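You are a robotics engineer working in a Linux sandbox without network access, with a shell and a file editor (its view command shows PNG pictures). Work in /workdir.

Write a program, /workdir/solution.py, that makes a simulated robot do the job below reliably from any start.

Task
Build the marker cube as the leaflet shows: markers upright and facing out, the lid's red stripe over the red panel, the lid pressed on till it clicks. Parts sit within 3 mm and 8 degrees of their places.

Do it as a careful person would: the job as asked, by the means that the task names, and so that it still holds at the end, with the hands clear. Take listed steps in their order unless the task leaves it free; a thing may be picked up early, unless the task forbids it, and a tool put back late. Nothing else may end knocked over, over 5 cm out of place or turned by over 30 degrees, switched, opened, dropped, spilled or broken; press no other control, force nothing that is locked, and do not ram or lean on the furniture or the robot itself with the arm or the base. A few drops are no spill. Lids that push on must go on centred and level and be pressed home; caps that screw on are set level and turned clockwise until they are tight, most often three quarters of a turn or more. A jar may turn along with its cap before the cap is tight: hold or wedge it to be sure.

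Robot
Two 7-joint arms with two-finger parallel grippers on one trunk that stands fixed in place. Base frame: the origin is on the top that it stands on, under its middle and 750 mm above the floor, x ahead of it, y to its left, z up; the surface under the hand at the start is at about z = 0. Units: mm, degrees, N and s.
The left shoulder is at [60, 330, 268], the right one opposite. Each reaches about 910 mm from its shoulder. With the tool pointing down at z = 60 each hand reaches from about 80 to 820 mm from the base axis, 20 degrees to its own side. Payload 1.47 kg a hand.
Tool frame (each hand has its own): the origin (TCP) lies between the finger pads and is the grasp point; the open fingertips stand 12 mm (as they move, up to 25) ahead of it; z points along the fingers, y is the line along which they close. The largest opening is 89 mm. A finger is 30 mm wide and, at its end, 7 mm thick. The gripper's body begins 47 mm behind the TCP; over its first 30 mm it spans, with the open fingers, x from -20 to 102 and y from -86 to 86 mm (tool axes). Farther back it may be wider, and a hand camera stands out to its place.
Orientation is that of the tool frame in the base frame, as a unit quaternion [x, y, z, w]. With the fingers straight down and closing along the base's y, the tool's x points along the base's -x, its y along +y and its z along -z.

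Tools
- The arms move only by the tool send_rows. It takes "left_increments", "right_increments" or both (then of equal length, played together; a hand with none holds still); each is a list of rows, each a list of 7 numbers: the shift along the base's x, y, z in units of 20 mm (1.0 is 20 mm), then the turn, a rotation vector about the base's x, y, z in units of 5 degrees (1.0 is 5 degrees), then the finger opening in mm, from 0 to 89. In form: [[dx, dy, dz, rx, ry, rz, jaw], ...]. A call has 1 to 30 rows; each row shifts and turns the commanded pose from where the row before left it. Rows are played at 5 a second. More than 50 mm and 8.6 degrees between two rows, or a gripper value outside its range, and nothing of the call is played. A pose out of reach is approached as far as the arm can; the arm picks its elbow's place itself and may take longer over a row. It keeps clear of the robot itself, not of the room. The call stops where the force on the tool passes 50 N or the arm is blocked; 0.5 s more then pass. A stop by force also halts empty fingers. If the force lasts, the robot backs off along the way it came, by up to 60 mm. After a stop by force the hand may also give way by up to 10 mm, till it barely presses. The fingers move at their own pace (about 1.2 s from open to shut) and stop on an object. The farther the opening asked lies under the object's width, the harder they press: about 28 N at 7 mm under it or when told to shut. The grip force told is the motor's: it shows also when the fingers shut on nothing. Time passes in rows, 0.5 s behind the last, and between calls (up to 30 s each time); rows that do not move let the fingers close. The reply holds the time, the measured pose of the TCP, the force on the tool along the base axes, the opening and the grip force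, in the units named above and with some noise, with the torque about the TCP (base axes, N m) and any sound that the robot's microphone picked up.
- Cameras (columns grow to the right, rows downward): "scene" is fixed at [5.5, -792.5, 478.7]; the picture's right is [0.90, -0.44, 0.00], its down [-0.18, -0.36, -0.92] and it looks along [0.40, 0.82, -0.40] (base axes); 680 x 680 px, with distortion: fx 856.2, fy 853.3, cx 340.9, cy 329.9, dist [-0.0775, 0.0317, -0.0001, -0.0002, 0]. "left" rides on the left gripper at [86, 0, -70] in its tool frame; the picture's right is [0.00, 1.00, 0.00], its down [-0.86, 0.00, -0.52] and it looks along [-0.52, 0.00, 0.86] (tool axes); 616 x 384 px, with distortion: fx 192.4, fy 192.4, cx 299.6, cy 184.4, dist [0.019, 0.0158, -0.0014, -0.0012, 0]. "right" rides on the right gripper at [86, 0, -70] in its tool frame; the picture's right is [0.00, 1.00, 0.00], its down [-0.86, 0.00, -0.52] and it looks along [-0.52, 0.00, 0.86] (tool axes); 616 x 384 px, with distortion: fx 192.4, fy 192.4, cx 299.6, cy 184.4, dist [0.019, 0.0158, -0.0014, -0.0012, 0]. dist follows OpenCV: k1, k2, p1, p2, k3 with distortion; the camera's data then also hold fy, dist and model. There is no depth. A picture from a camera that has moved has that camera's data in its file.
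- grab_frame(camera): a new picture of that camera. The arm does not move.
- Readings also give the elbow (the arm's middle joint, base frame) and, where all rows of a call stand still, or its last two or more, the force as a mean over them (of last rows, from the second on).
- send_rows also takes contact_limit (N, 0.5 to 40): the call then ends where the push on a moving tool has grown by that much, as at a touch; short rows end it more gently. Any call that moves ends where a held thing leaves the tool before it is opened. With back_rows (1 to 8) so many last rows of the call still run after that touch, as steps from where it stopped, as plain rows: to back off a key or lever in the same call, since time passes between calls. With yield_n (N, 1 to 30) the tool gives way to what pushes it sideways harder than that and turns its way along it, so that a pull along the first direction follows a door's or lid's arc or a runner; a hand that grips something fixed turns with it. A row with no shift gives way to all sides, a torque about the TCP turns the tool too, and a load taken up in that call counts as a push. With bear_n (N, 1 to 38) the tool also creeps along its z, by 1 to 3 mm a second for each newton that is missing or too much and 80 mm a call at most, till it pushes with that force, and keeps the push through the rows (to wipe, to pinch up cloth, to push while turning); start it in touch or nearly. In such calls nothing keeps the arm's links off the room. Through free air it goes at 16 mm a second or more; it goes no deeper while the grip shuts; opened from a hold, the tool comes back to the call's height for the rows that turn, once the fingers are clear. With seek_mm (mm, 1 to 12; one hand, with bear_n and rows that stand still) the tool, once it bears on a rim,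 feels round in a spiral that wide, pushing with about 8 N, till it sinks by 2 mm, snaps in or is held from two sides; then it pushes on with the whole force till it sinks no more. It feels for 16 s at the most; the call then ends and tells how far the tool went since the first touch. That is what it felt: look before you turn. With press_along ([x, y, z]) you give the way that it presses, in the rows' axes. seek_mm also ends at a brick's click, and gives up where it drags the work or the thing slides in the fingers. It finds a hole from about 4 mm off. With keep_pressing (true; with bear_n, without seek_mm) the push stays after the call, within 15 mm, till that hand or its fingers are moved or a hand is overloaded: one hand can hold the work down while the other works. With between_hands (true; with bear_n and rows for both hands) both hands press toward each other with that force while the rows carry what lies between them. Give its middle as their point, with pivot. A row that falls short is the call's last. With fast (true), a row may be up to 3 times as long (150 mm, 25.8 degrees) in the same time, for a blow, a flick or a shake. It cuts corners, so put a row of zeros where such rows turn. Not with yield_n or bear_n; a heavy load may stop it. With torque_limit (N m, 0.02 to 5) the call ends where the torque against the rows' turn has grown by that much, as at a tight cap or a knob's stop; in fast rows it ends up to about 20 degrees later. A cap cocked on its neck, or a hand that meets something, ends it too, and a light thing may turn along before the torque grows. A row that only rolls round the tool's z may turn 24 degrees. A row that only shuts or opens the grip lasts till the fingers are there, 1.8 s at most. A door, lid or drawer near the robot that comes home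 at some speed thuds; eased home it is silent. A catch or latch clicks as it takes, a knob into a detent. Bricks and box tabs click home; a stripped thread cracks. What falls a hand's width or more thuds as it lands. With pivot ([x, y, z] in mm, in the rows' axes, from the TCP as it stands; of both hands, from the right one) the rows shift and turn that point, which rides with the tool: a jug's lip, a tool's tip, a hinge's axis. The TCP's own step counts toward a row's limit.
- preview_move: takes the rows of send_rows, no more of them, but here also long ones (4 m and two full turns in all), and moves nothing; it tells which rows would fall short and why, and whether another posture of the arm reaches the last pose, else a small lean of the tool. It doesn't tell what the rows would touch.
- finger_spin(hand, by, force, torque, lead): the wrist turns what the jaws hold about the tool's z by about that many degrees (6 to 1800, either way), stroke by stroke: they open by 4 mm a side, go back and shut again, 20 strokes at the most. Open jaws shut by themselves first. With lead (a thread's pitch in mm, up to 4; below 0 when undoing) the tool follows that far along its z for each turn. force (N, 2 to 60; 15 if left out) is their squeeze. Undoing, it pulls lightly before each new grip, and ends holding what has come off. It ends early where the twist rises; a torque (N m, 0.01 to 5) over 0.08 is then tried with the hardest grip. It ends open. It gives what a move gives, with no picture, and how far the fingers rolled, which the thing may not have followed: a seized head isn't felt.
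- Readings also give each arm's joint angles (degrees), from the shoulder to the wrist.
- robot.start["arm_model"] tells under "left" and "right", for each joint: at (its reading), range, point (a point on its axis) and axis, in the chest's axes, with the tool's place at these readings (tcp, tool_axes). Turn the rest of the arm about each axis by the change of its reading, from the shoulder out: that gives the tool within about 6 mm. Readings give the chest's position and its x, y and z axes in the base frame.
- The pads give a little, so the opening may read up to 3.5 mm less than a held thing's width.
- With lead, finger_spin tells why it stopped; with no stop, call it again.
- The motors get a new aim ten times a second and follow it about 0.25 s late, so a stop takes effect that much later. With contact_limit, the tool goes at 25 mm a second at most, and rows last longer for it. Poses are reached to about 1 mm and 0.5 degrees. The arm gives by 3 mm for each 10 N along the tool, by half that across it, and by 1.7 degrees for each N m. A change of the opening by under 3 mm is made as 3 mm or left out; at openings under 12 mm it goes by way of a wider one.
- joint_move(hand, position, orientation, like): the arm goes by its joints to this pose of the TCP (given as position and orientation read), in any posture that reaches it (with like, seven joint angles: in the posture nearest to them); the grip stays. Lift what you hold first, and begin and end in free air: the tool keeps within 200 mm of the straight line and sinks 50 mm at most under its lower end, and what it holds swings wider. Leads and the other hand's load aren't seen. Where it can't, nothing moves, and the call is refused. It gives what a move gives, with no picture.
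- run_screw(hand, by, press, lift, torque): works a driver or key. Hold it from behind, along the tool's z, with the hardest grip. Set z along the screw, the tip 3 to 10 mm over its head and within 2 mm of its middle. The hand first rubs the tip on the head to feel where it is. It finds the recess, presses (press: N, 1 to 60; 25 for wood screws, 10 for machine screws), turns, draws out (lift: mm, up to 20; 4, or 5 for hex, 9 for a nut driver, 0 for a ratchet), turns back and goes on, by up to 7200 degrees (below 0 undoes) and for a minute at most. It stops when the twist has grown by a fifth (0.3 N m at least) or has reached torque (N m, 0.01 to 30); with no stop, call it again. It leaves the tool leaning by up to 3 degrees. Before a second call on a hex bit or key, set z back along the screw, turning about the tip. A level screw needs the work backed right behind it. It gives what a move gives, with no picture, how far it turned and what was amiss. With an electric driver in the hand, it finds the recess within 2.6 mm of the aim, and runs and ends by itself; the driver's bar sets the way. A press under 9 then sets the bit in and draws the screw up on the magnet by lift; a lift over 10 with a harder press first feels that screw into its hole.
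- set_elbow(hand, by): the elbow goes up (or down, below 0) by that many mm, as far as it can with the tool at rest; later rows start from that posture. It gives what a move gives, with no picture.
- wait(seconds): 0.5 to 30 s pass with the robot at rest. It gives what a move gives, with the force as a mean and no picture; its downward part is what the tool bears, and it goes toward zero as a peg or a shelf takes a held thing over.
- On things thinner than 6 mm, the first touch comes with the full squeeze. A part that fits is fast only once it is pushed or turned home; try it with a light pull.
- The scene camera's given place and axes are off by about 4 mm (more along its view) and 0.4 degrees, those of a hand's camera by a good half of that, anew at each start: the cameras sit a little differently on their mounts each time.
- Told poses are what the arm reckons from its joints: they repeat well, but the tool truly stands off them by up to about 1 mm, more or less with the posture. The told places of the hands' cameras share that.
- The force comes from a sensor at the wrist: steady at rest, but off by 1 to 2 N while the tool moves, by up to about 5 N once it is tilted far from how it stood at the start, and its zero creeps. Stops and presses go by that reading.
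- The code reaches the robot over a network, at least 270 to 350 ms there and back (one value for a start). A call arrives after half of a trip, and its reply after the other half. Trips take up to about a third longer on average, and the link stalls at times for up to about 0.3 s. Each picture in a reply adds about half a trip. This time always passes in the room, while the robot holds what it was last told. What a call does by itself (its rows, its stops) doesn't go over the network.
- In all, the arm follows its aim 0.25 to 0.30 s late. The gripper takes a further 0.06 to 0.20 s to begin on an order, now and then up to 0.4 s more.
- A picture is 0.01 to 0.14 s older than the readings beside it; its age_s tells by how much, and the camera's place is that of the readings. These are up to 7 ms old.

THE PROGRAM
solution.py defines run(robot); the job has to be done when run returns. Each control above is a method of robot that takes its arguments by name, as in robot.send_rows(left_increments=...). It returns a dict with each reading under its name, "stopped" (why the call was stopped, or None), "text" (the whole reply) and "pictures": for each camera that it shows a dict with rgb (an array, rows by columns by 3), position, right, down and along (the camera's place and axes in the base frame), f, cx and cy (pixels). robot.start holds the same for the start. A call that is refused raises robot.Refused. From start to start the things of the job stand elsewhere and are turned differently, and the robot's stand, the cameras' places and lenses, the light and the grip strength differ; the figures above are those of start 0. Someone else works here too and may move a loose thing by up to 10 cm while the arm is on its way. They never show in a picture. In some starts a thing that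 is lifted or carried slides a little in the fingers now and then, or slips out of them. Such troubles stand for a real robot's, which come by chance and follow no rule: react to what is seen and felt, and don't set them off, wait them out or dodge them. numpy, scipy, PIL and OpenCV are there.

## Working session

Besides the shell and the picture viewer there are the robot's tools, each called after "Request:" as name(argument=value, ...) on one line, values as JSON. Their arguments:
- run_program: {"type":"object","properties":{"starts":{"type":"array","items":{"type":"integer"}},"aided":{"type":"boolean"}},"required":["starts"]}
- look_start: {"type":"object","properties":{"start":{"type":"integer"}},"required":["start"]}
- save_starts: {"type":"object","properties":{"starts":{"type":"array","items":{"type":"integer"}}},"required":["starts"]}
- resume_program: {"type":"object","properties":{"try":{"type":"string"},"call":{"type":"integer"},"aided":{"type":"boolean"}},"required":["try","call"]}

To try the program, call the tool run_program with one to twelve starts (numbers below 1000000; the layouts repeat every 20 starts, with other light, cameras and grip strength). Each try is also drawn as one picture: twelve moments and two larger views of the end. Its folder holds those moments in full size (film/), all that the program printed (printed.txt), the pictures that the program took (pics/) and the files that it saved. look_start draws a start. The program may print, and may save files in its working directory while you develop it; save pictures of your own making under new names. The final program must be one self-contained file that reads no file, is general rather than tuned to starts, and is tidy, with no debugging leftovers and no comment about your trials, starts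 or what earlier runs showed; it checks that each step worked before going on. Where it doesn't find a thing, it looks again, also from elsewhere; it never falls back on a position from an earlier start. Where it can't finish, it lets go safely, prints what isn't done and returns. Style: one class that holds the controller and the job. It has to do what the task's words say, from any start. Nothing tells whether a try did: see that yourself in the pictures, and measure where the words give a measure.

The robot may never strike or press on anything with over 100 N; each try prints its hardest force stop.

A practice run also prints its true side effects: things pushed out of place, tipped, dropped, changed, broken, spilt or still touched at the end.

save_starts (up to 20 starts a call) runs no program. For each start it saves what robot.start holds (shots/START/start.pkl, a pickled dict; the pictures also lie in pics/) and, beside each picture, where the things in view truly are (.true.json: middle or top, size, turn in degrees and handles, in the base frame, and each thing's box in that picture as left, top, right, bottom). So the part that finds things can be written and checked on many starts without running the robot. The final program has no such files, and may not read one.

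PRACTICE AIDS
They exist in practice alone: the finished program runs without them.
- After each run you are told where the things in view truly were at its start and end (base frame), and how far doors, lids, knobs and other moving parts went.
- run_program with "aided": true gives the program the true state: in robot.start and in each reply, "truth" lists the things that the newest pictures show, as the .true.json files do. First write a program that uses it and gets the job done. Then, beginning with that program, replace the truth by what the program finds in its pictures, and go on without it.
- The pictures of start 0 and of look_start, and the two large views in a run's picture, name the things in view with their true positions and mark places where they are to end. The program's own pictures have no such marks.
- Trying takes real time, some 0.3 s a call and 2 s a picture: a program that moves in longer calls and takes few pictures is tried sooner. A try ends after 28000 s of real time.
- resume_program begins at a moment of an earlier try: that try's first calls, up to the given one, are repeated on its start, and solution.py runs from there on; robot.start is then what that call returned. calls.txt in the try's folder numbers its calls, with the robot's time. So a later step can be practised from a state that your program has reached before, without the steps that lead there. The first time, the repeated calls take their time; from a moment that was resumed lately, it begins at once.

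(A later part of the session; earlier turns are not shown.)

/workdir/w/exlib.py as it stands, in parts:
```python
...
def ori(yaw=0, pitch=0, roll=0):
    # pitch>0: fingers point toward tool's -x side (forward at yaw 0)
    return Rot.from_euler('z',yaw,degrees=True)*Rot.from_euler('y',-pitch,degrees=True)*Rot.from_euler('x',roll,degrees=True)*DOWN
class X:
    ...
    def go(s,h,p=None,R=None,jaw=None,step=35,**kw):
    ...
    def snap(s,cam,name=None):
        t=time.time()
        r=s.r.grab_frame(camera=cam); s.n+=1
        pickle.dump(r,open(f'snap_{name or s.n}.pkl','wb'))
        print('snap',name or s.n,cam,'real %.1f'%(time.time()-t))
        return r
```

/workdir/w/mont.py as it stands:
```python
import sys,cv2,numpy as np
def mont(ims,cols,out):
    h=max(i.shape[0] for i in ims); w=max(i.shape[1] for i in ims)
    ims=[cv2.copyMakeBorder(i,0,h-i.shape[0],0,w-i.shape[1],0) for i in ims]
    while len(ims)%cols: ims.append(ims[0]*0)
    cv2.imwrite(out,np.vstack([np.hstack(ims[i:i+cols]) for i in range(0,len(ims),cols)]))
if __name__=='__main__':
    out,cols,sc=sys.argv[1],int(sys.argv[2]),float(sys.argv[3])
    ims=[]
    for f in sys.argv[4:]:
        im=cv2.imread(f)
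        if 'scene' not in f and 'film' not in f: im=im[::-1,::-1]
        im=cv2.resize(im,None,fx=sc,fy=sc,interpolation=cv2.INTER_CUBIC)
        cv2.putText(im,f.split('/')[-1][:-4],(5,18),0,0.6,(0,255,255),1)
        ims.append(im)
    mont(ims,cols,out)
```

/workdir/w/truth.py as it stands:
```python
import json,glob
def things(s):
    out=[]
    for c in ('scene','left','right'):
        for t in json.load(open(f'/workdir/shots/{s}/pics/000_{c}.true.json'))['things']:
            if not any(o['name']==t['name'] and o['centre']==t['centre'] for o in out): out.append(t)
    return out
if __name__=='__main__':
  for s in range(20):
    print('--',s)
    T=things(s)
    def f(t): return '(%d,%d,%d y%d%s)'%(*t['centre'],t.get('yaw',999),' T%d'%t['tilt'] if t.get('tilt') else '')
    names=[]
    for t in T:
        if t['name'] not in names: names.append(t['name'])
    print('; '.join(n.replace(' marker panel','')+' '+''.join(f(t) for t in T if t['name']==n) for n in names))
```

View /workdir/w/a.png

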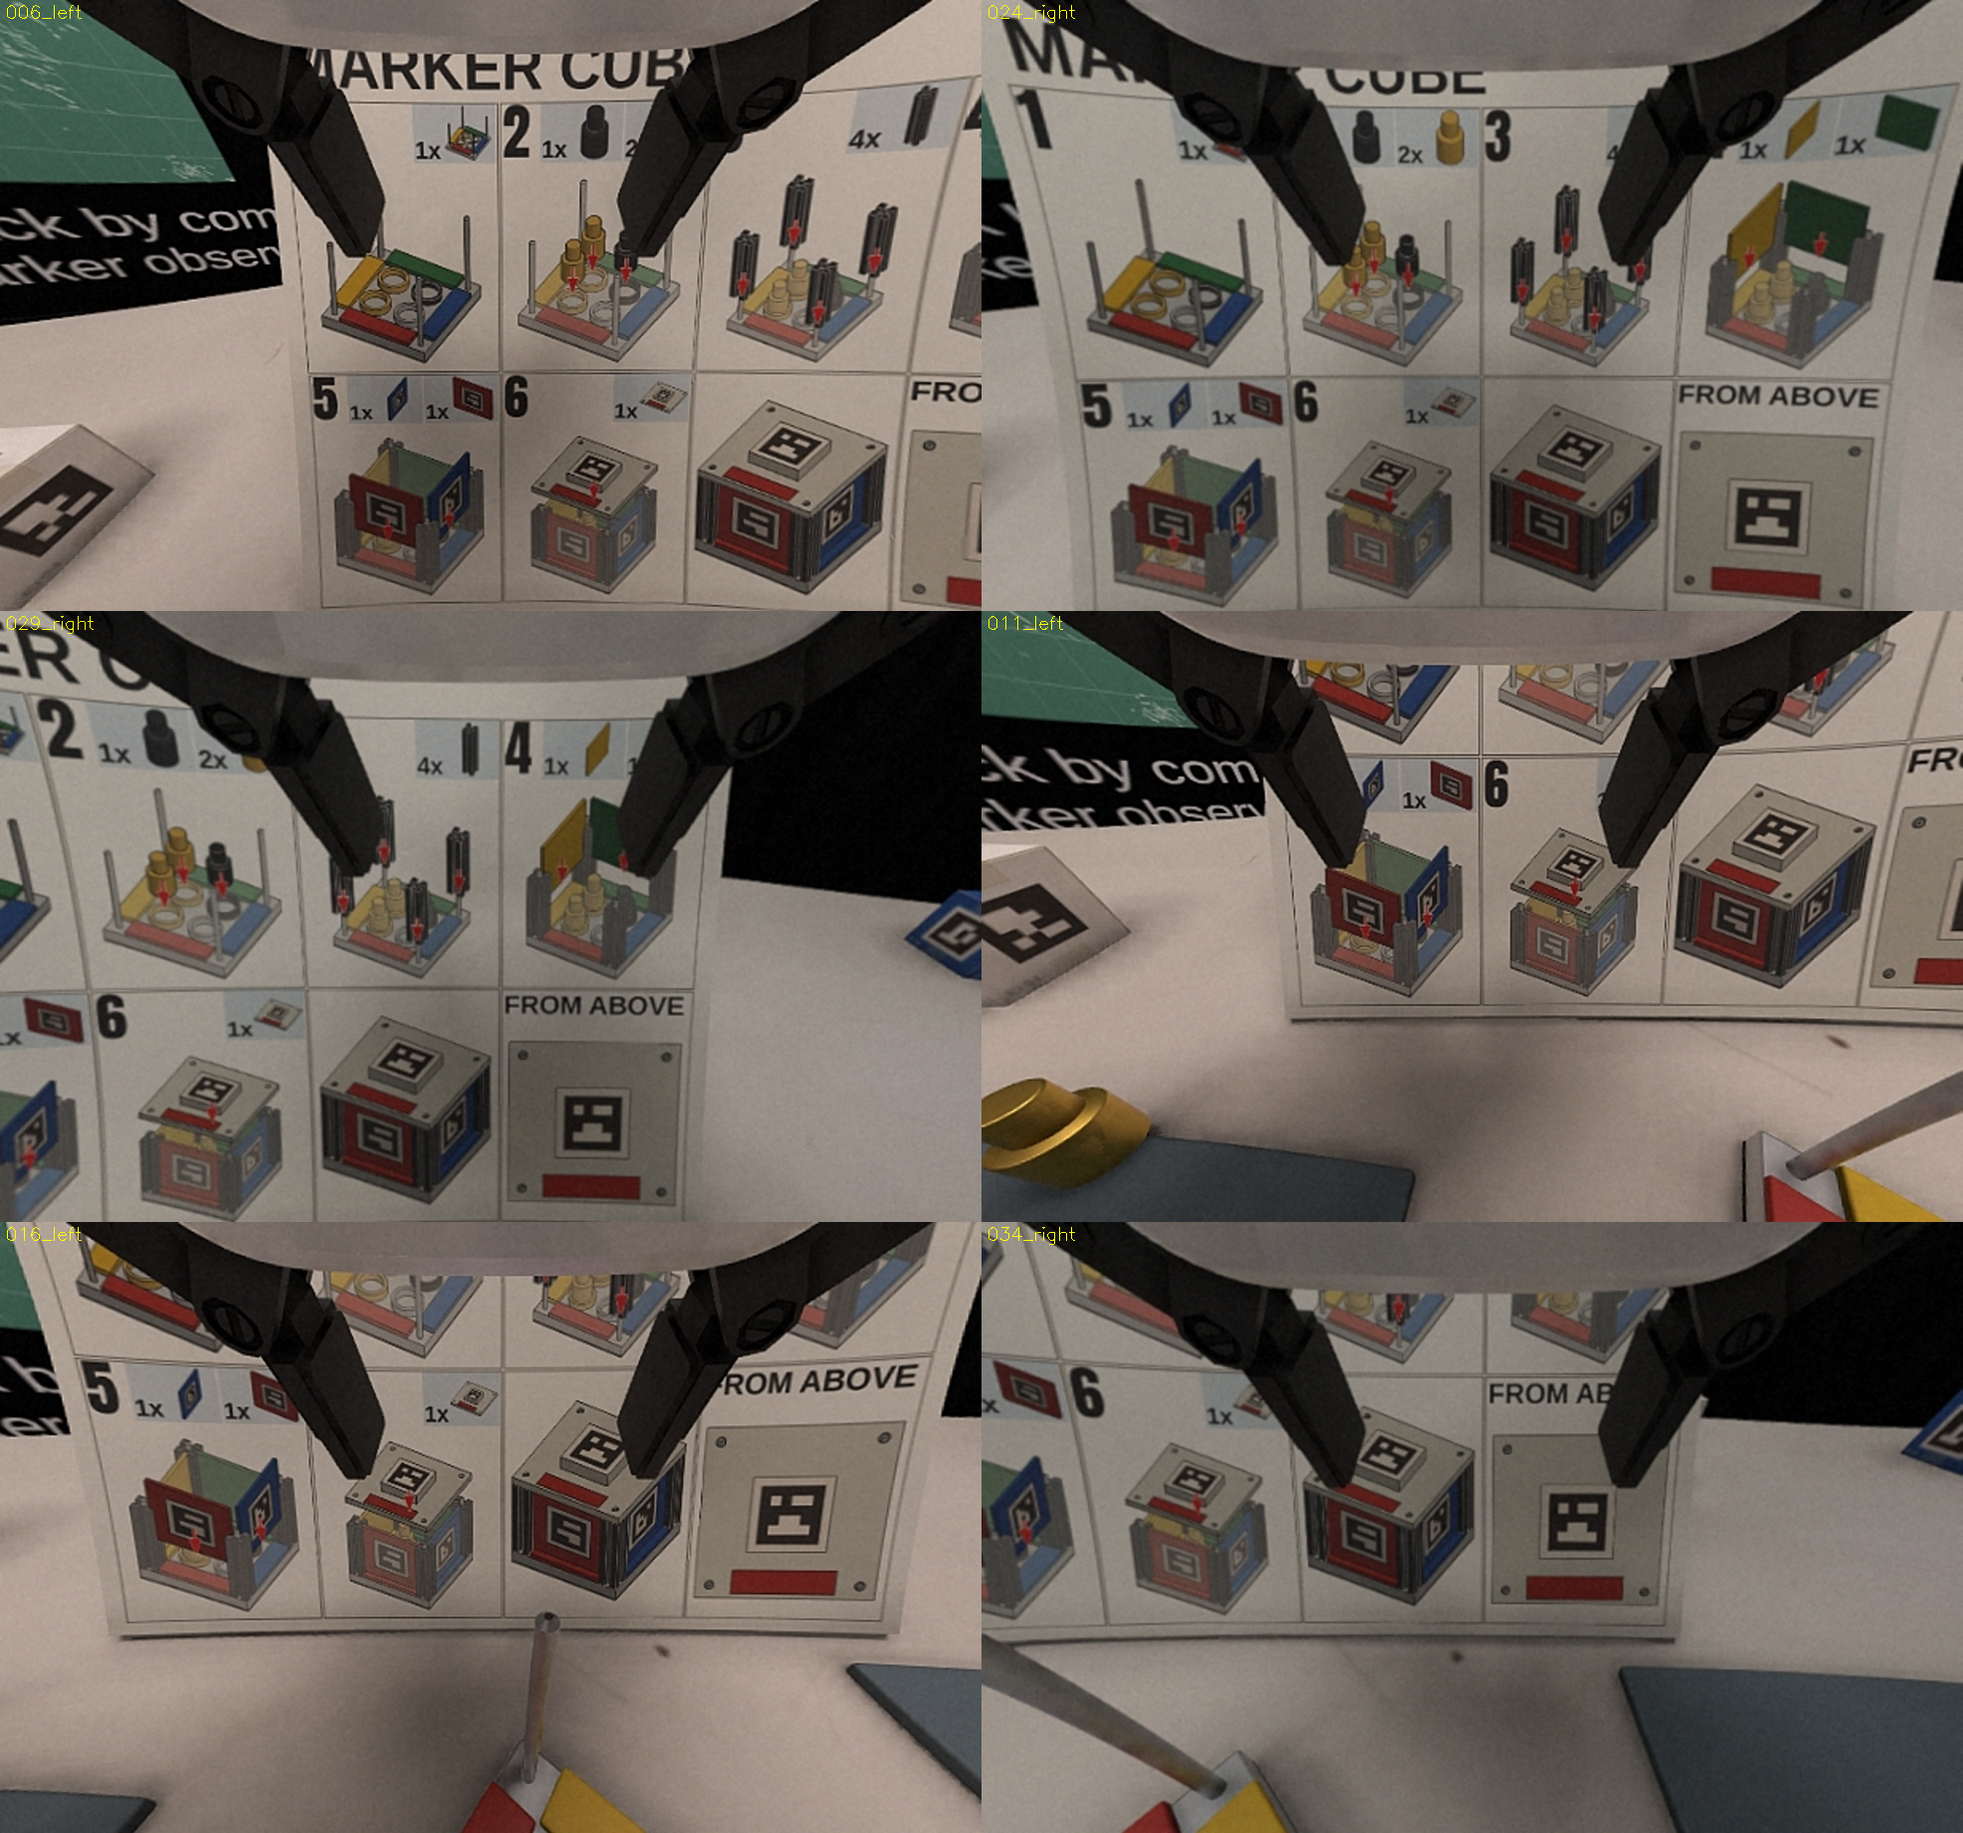

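```bash
cd /workdir; P=runs/002_start0/pics; python3 w/mont.py w/a.png 2 1.6 $P/038_right.png $P/041_right.png $P/045_right.png $P/048_right.png $P/053_left.png $P/055_left.png
```

```text
(no output)
```

View /workdir/w/a.png

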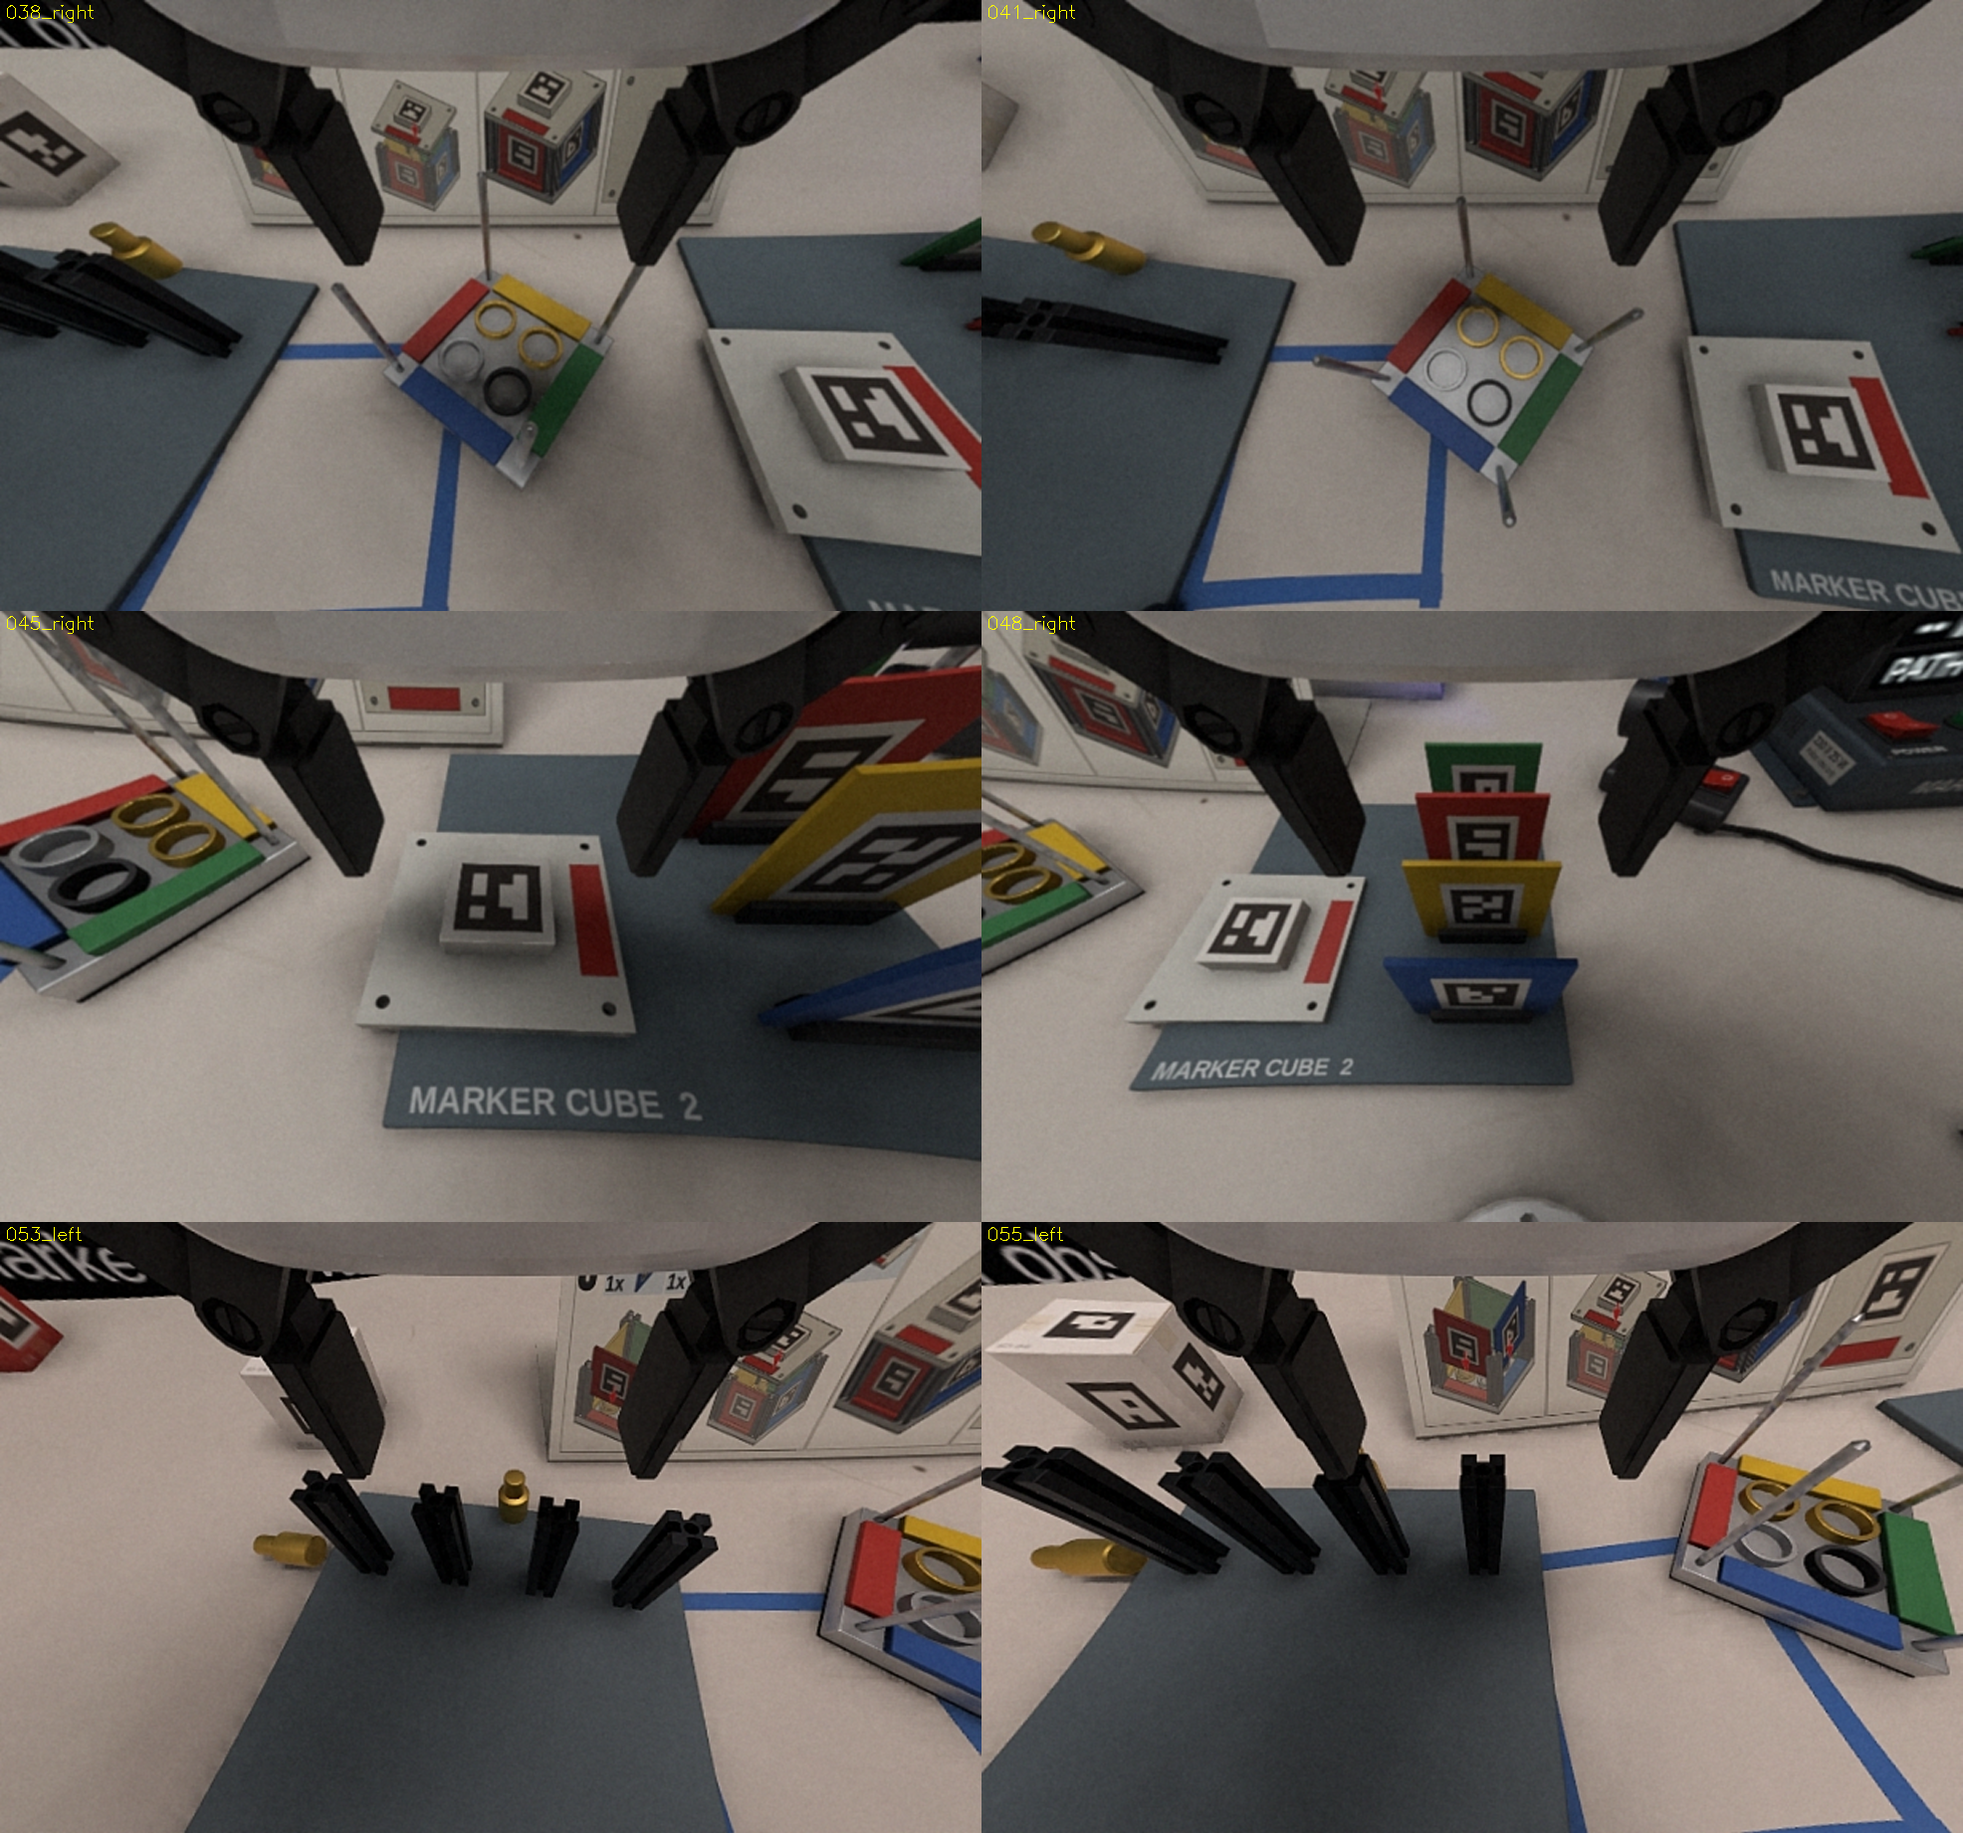

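```bash
cd /workdir
cat > w/e2.py <<'E'
def run(robot):
    x=X(robot)
    x.go('right',[330,-250,300],ori(0))
    x.go('left',[330,200,300],ori(0))
    B=np.array([295,31,0.])
    def view(h,target,yaw,pitch,z,back,name):
        R=ori(yaw,pitch)
        cam=np.array([target[0]-back*np.cos(np.radians(yaw)),target[1]-back*np.sin(np.radians(yaw)),z])
        x.go(h,cam-R.apply([86,0,-70]),R)
        x.snap(h,name)
    x.go('left',[330,31,200],ori(0))
    for yaw in (0,-36,-81,-126,-171,-126,-60,0,30,54):
        view('left',B,yaw,0,195,60,f'bl_{yaw}_{x.n}')
    x.go('left',[330,31,160],ori(0))
    view('left',B,-36,0,195,130,'bl_far')
    # low views, fingers beyond the base
    view('left',B,-36,0,200,0,'bl_top0')
    view('left',B,-36,0,150,0,'bl_top1')
    view('left',B,-36,0,220,0,'bl_top2')
    # posts
    x.go('left',[390,208,200],ori(-8))
    view('left',[305,220],-8,0,160,10,'post_top0')
    view('left',[305,220],-8,0,130,5,'post_top1')
    x.go('left',[390,208,200],ori(-8))
    view('left',[340,448],-8,0,220,10,'lying0')
    view('left',[340,448],-8,0,120,-10,'lying1')
    x.go('left',[420,440,220],ori(-8))
    x.go('left',[330,200,300],ori(0))
    for j in (60,40,22,14,4,0):
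        x.go('left',jaw=j); x.go('left'); x.snap('left',f'jaw{j}')
    x.go('left',[300,400,300],ori(0),jaw=89)
    x.go('right',[330,31,200],ori(0))
    for yaw in (0,-36,-81,-126,-171,-126,-60,0,30,54):
        view('right',B,yaw,0,195,60,f'br_{yaw}_{x.n}')
    x.go('right',[330,31,200],ori(0))
    L=[258,-161]
    for yaw in (0,-45,-90,-135,-180):
        view('right',L,yaw,0,175,60,f'lid_{yaw}')
    for yaw in (-180,-135,-90,-45,0):
        view('right',[300,-308],yaw,0,200,110,f'pan_{yaw}')
    view('right',L,0,0,200,20,f'lid_a')
    view('right',L,0,0,110,10,f'lid_b')
    x.go('right',[330,-161,200],ori(0))
E
sed -i 's/^            print(h,.t.,.*$/            print(h,s.last["time"],p.round(1),"got",p1,"ae %.1f"%np.degrees((R*R1.inv()).magnitude()),"F",s.last[h+"_ft_force"],"o",s.last[h+"_opening"],s.last[h+"_grasp_force"],s.last["stopped"] or "","J",np.round(s.last[h+"_joint angles"]).astype(int))/' w/exlib.py
sed -i "s/^        print('snap'.*$/        print('snap',name or s.n)/" w/exlib.py
cat w/exlib.py w/e2.py > solution.py
```

```text
(no output)
```

Request:
run_program(starts=[0])

```text
start 0: the program ran to its end; ended at 144 s after 110 calls; force stops 0; side effects: none; picture: runs/003_start0/film.png
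truly, at the start (base frame, mm): cube base middle [295.0, 31.0, 51.0], turned 144.0 degrees; brass weight middle [371.0, 292.0, 28.0], turned -125.0 degrees; brass weight middle [340.0, 448.0, 11.0], turned 172.0 degrees; corner post middle [329.0, 386.0, 48.0], turned -98.0 degrees; corner post middle [321.0, 330.0, 48.0], turned -98.0 degrees; corner post middle [313.0, 275.0, 48.0], turned -98.0 degrees; corner post middle [305.0, 220.0, 48.0], turned -98.0 degrees; red marker panel middle [320.0, -308.0, 45.0], turned -90.0 degrees; blue marker panel middle [210.0, -308.0, 45.0], turned -90.0 degrees; green marker panel middle [375.0, -308.0, 45.0], turned -90.0 degrees; yellow marker panel middle [265.0, -308.0, 45.0], turned -90.0 degrees; cube lid middle [258.0, -161.0, 19.0], turned -1.0 degrees; leaflet middle [525.0, 50.0, 133.0], turned -90.0 degrees; kitting board middle [290.0, -240.0, 11.0], turned -90.0 degrees; kitting board middle [257.0, 311.0, 10.0], turned -98.0 degrees; small white box middle [481.0, 451.0, 34.0], turned -90.0 degrees
truly, at the end (base frame, mm): cube base middle [295.0, 31.0, 51.0], turned 144.0 degrees; brass weight middle [371.0, 292.0, 28.0], turned -125.0 degrees; brass weight middle [340.0, 448.0, 11.0], turned 172.0 degrees; steel weight middle [157.0, 206.0, 28.0], turned -179.0 degrees; corner post middle [329.0, 385.0, 48.0], turned -98.0 degrees; corner post middle [320.0, 330.0, 48.0], turned -99.0 degrees; corner post middle [313.0, 275.0, 48.0], turned -98.0 degrees; corner post middle [305.0, 219.0, 48.0], turned -98.0 degrees; red marker panel middle [320.0, -308.0, 45.0], turned -90.0 degrees; blue marker panel middle [210.0, -308.0, 45.0], turned -90.0 degrees; green marker panel middle [375.0, -308.0, 45.0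], turned -90.0 degrees; yellow marker panel middle [265.0, -308.0, 45.0], turned -90.0 degrees; cube lid middle [258.0, -161.0, 19.0], turned -1.0 degrees; kitting board middle [290.0, -240.0, 11.0], turned -90.0 degrees; leaflet middle [525.0, 50.0, 133.0], turned -90.0 degrees; kitting board middle [257.0, 311.0, 10.0], turned -98.0 degrees
truly, parts that move: test lamp switch turns from -7 (shut) to 7 (open) degrees: 7 at the start, 7 to 7 on the way, 7 at the end
  -1 -20 136   0  44 -66]
snap br_-60_30
right 104.5 [321.  31. 125.] got [321.2  31.2 124.7] ae 0.4 F [0.0, -0.1, -0.1] o 88.8 0.1  J [  71    4  -17  131    1   45 -127]
snap br_0_31
right 106.7 [317.5  44.  125. ] got [317.3  43.8 126. ] ae 0.2 F [0.2, -0.4, -0.2] o 88.8 0.1  J [  69    5  -14  129    2   46 -156]
snap br_30_32
right 109.0 [310.3  52.  125. ] got [309.6  52.4 125.1] ae 0.4 F [-0.1, 0.0, 0.0] o 88.8 0.0  J [  42    6   15  128   -3   46 -175]
snap br_54_33
right 111.8 [330.  31. 200.] got [329.8  29.9 199.9] ae 0.3 F [-0.1, -0.4, -0.3] o 88.8 0.1  J [  40   -2   13  124    1   58 -128]
right 114.1 [ 284. -161.  105.] got [ 284.  -160.6  104.7] ae 0.4 F [0.0, -0.2, 0.2] o 88.8 0.0  J [  35  -26    3  164    2   42 -145]
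snap lid_0
right 116.6 [ 276.4 -179.4  105. ] got [ 277.  -180.1  104.7] ae 0.7 F [-0.1, -0.2, -0.1] o 88.8 0.1  J [  26  -30   10  167    7   44 -105]
snap lid_-45
right 119.1 [ 258. -187.  105.] got [ 257.2 -186.3  104.1] ae 0.4 F [0.0, 0.1, -0.3] o 88.8 0.1  J [ 20 -37  19 170  15  47 -65]
snap lid_-90
right 121.6 [ 239.6 -179.4  105. ] got [ 239.8 -179.   105.8] ae 0.5 F [0.0, -0.1, -0.1] o 88.8 0.0  J [ 15 -43  30 171  26  52 -24]
snap lid_-135
right 124.2 [ 232. -161.  105.] got [ 232.  -161.5  105.7] ae 0.3 F [0.0, -0.1, 0.1] o 88.8 0.0  J [ 10 -46  41 169  36  54  18]
snap lid_-180
right 126.5 [ 324. -308.  130.] got [ 324.6 -308.3  129.5] ae 0.5 F [-0.2, 0.0, 0.1] o 88.8 0.1  J [-15 -36  21 164  16  51  -8]
snap pan_-180
right 129.1 [ 317. -291.  130.] got [ 316.4 -290.2  130.1] ae 0.8 F [0.0, -0.2, 0.1] o 88.8 0.0  J [ -4 -37  14 166  11  51 -45]
snap pan_-135
right 131.7 [ 300. -284.  130.] got [ 300.6 -284.7  130. ] ae 0.4 F [0.0, 0.2, 0.0] o 88.8 0.1  J [  7 -40   4 168   4  52 -82]
snap pan_-90
right 134.2 [ 283. -291.  130.] got [ 283.3 -291.6  130.2] ae 0.1 F [0.1, -0.1, -0.1] o 88.8 0.1  J [  15  -46   -6  171   -5   55 -121]
snap pan_-45
right 136.8 [ 276. -308.  130.] got [ 275.6 -307.4  129.9] ae 0.3 F [-0.3, -0.1, 0.1] o 88.8 0.0  J [  21  -51  -17  172  -16   59 -162]
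snap pan_0
right 139.3 [ 324. -161.  130.] got [ 324.4 -160.7  130.3] ae 0.6 F [0.1, -0.2, 0.0] o 88.8 0.0  J [  39  -22   -6  156   -4   46 -144]
snap lid_a
right 141.4 [ 334. -161.   40.] got [ 333.8 -161.6   40.3] ae 0.4 F [0.0, -0.4, 0.4] o 88.8 0.0  J [  39   -4   -8  159   -1   25 -148]
snap lid_b
right 143.8 [ 330. -161.  200.] got [ 328.9 -160.8  199.2] ae 0.3 F [0.1, -0.2, 0.0] o 88.8 0.0  J [  38  -29   -6  149   -3   60 -145]
```

```bash
cd /workdir; cat > w/vw.py <<'E'
import pickle,cv2,numpy as np,glob,sys
from mont import mont
def load(run,name):
    d=pickle.load(open(glob.glob(f'/workdir/runs/{run}*/snap_{name}.pkl')[0],'rb'))
    return list(d['pictures'].values())[0]
def show(p,crop=None,sc=1.6,gamma=1.0,label='',flip=True):
    im=p['rgb'][:,:,::-1]
    if gamma!=1: im=(255*(im/255.)**gamma).astype(np.uint8)
    if flip: im=im[::-1,::-1]
    if crop: im=im[crop[1]:crop[3],crop[0]:crop[2]]
    im=cv2.resize(im,None,fx=sc,fy=sc,interpolation=cv2.INTER_CUBIC)
    cv2.putText(im,label,(5,18),0,0.6,(0,255,255),1)
    return im
E
cd w; python3 -c "
from vw import *
mont([show(load('003',n),label=n,gamma=0.6) for n in ('bl_top1','post_top1','lying1','jaw14','jaw0','lid_b')],2,'a.png')
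"; grep -A1 -E "left" ../runs/003_start0/printed.txt | grep -E "ae ([1-9])" | head; grep -E "o (60|5|4|3|2|1|0)" ../runs/003_start0/printed.txt
```

```text
left 15.8 [279.7  10.  125. ] got [288.9   8.  125.1] ae 20.9 F [-0.2, 0.1, 0.2] o 88.8 0.1  J [ 157 -102  -68  134  -84  114 -176]
left 17.4 [269.3  26.9 125. ] got [293.2   9.2 129.5] ae 65.6 F [-0.1, -0.1, 0.2] o 88.8 0.0 stopped in row 2 (left hand): the arm was blocked (forearm on something outside); the commanded pose is now the measured one J [ 160 -107  -65  134  -87  119 -176]
left 18.9 [279.7  10.  125. ] got [296.9  10.1 132. ] ae 21.0 F [0.3, -0.2, -0.3] o 88.8 0.1 stopped in row 2 (left hand): the arm was blocked (forearm on something outside); the commanded pose is now the measured one J [ 160 -107  -65  134  -88  120 -176]
left 54.5 [435.1 434.6  50. ] got [438.6 443.6  68.8] ae 3.8 F [-5.4, 12.2, 35.3] o 88.0 0.1  J [  80  -93  -81  139  -89   99 -148]
left 57.7 [420. 440. 220.] got [416.3 432.7 200.3] ae 3.9 F [0.2, 0.0, 0.2] o 88.8 0.1  J [  83  -87  -62  130  -65  109 -151]
left 61.9 [329.3 199.4 301. ] got [329.4 199.6 300.5] ae 0.1 F [0.2, -0.3, 0.3] o 59.9 0.0  J [ 102  -64  -45  133  -40  100 -110]
left 63.0 [329.4 199.6 300.5] got [329.4 199.6 300.5] ae 0.0 F [0.4, -0.3, 0.4] o 59.9 0.1  J [ 102  -64  -45  133  -40  100 -110]
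left 64.9 [329.4 199.6 300.5] got [329.3 199.6 300.2] ae 0.0 F [0.1, -0.4, 0.4] o 40.0 0.1  J [ 102  -64  -45  133  -40  100 -110]
left 66.0 [329.3 199.6 300.2] got [329.3 199.6 300.2] ae 0.0 F [0.1, -0.1, 0.5] o 40.0 0.0  J [ 102  -64  -45  133  -40  100 -110]
left 67.9 [329.3 199.6 300.2] got [329.3 199.6 300.2] ae 0.0 F [0.2, -0.2, 0.4] o 21.9 0.0  J [ 102  -64  -45  133  -40  100 -110]
left 69.0 [329.3 199.6 300.2] got [329.3 199.6 300.2] ae 0.0 F [0.2, -0.1, 0.4] o 21.9 0.0  J [ 102  -64  -45  133  -40  100 -110]
left 70.9 [329.3 199.6 300.2] got [329.3 199.6 300.2] ae 0.0 F [0.1, -0.2, 0.3] o 14.0 0.1  J [ 102  -64  -45  133  -40  100 -110]
left 72.0 [329.3 199.6 300.2] got [329.3 199.6 300.2] ae 0.0 F [0.2, -0.2, 0.5] o 14.0 0.1  J [ 102  -64  -45  133  -40  100 -110]
left 73.8 [329.3 199.6 300.2] got [329.3 199.7 300.1] ae 0.0 F [0.2, 0.0, 0.5] o 4.1 0.0  J [ 102  -64  -45  133  -40  100 -110]
left 74.9 [329.3 199.7 300.1] got [329.3 199.7 300.1] ae 0.0 F [0.1, -0.3, 0.4] o 4.1 0.0  J [ 102  -64  -45  133  -40  100 -110]
left 77.0 [329.3 199.7 300.1] got [329.3 199.7 300.1] ae 0.0 F [0.3, -0.2, 0.4] o 0.0 22.6  J [ 102  -64  -45  133  -40  100 -110]
left 78.1 [329.3 199.7 300.1] got [329.3 199.7 300.1] ae 0.0 F [0.2, -0.1, 0.4] o 0.0 23.0  J [ 102  -64  -45  133  -40  100 -110]
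```

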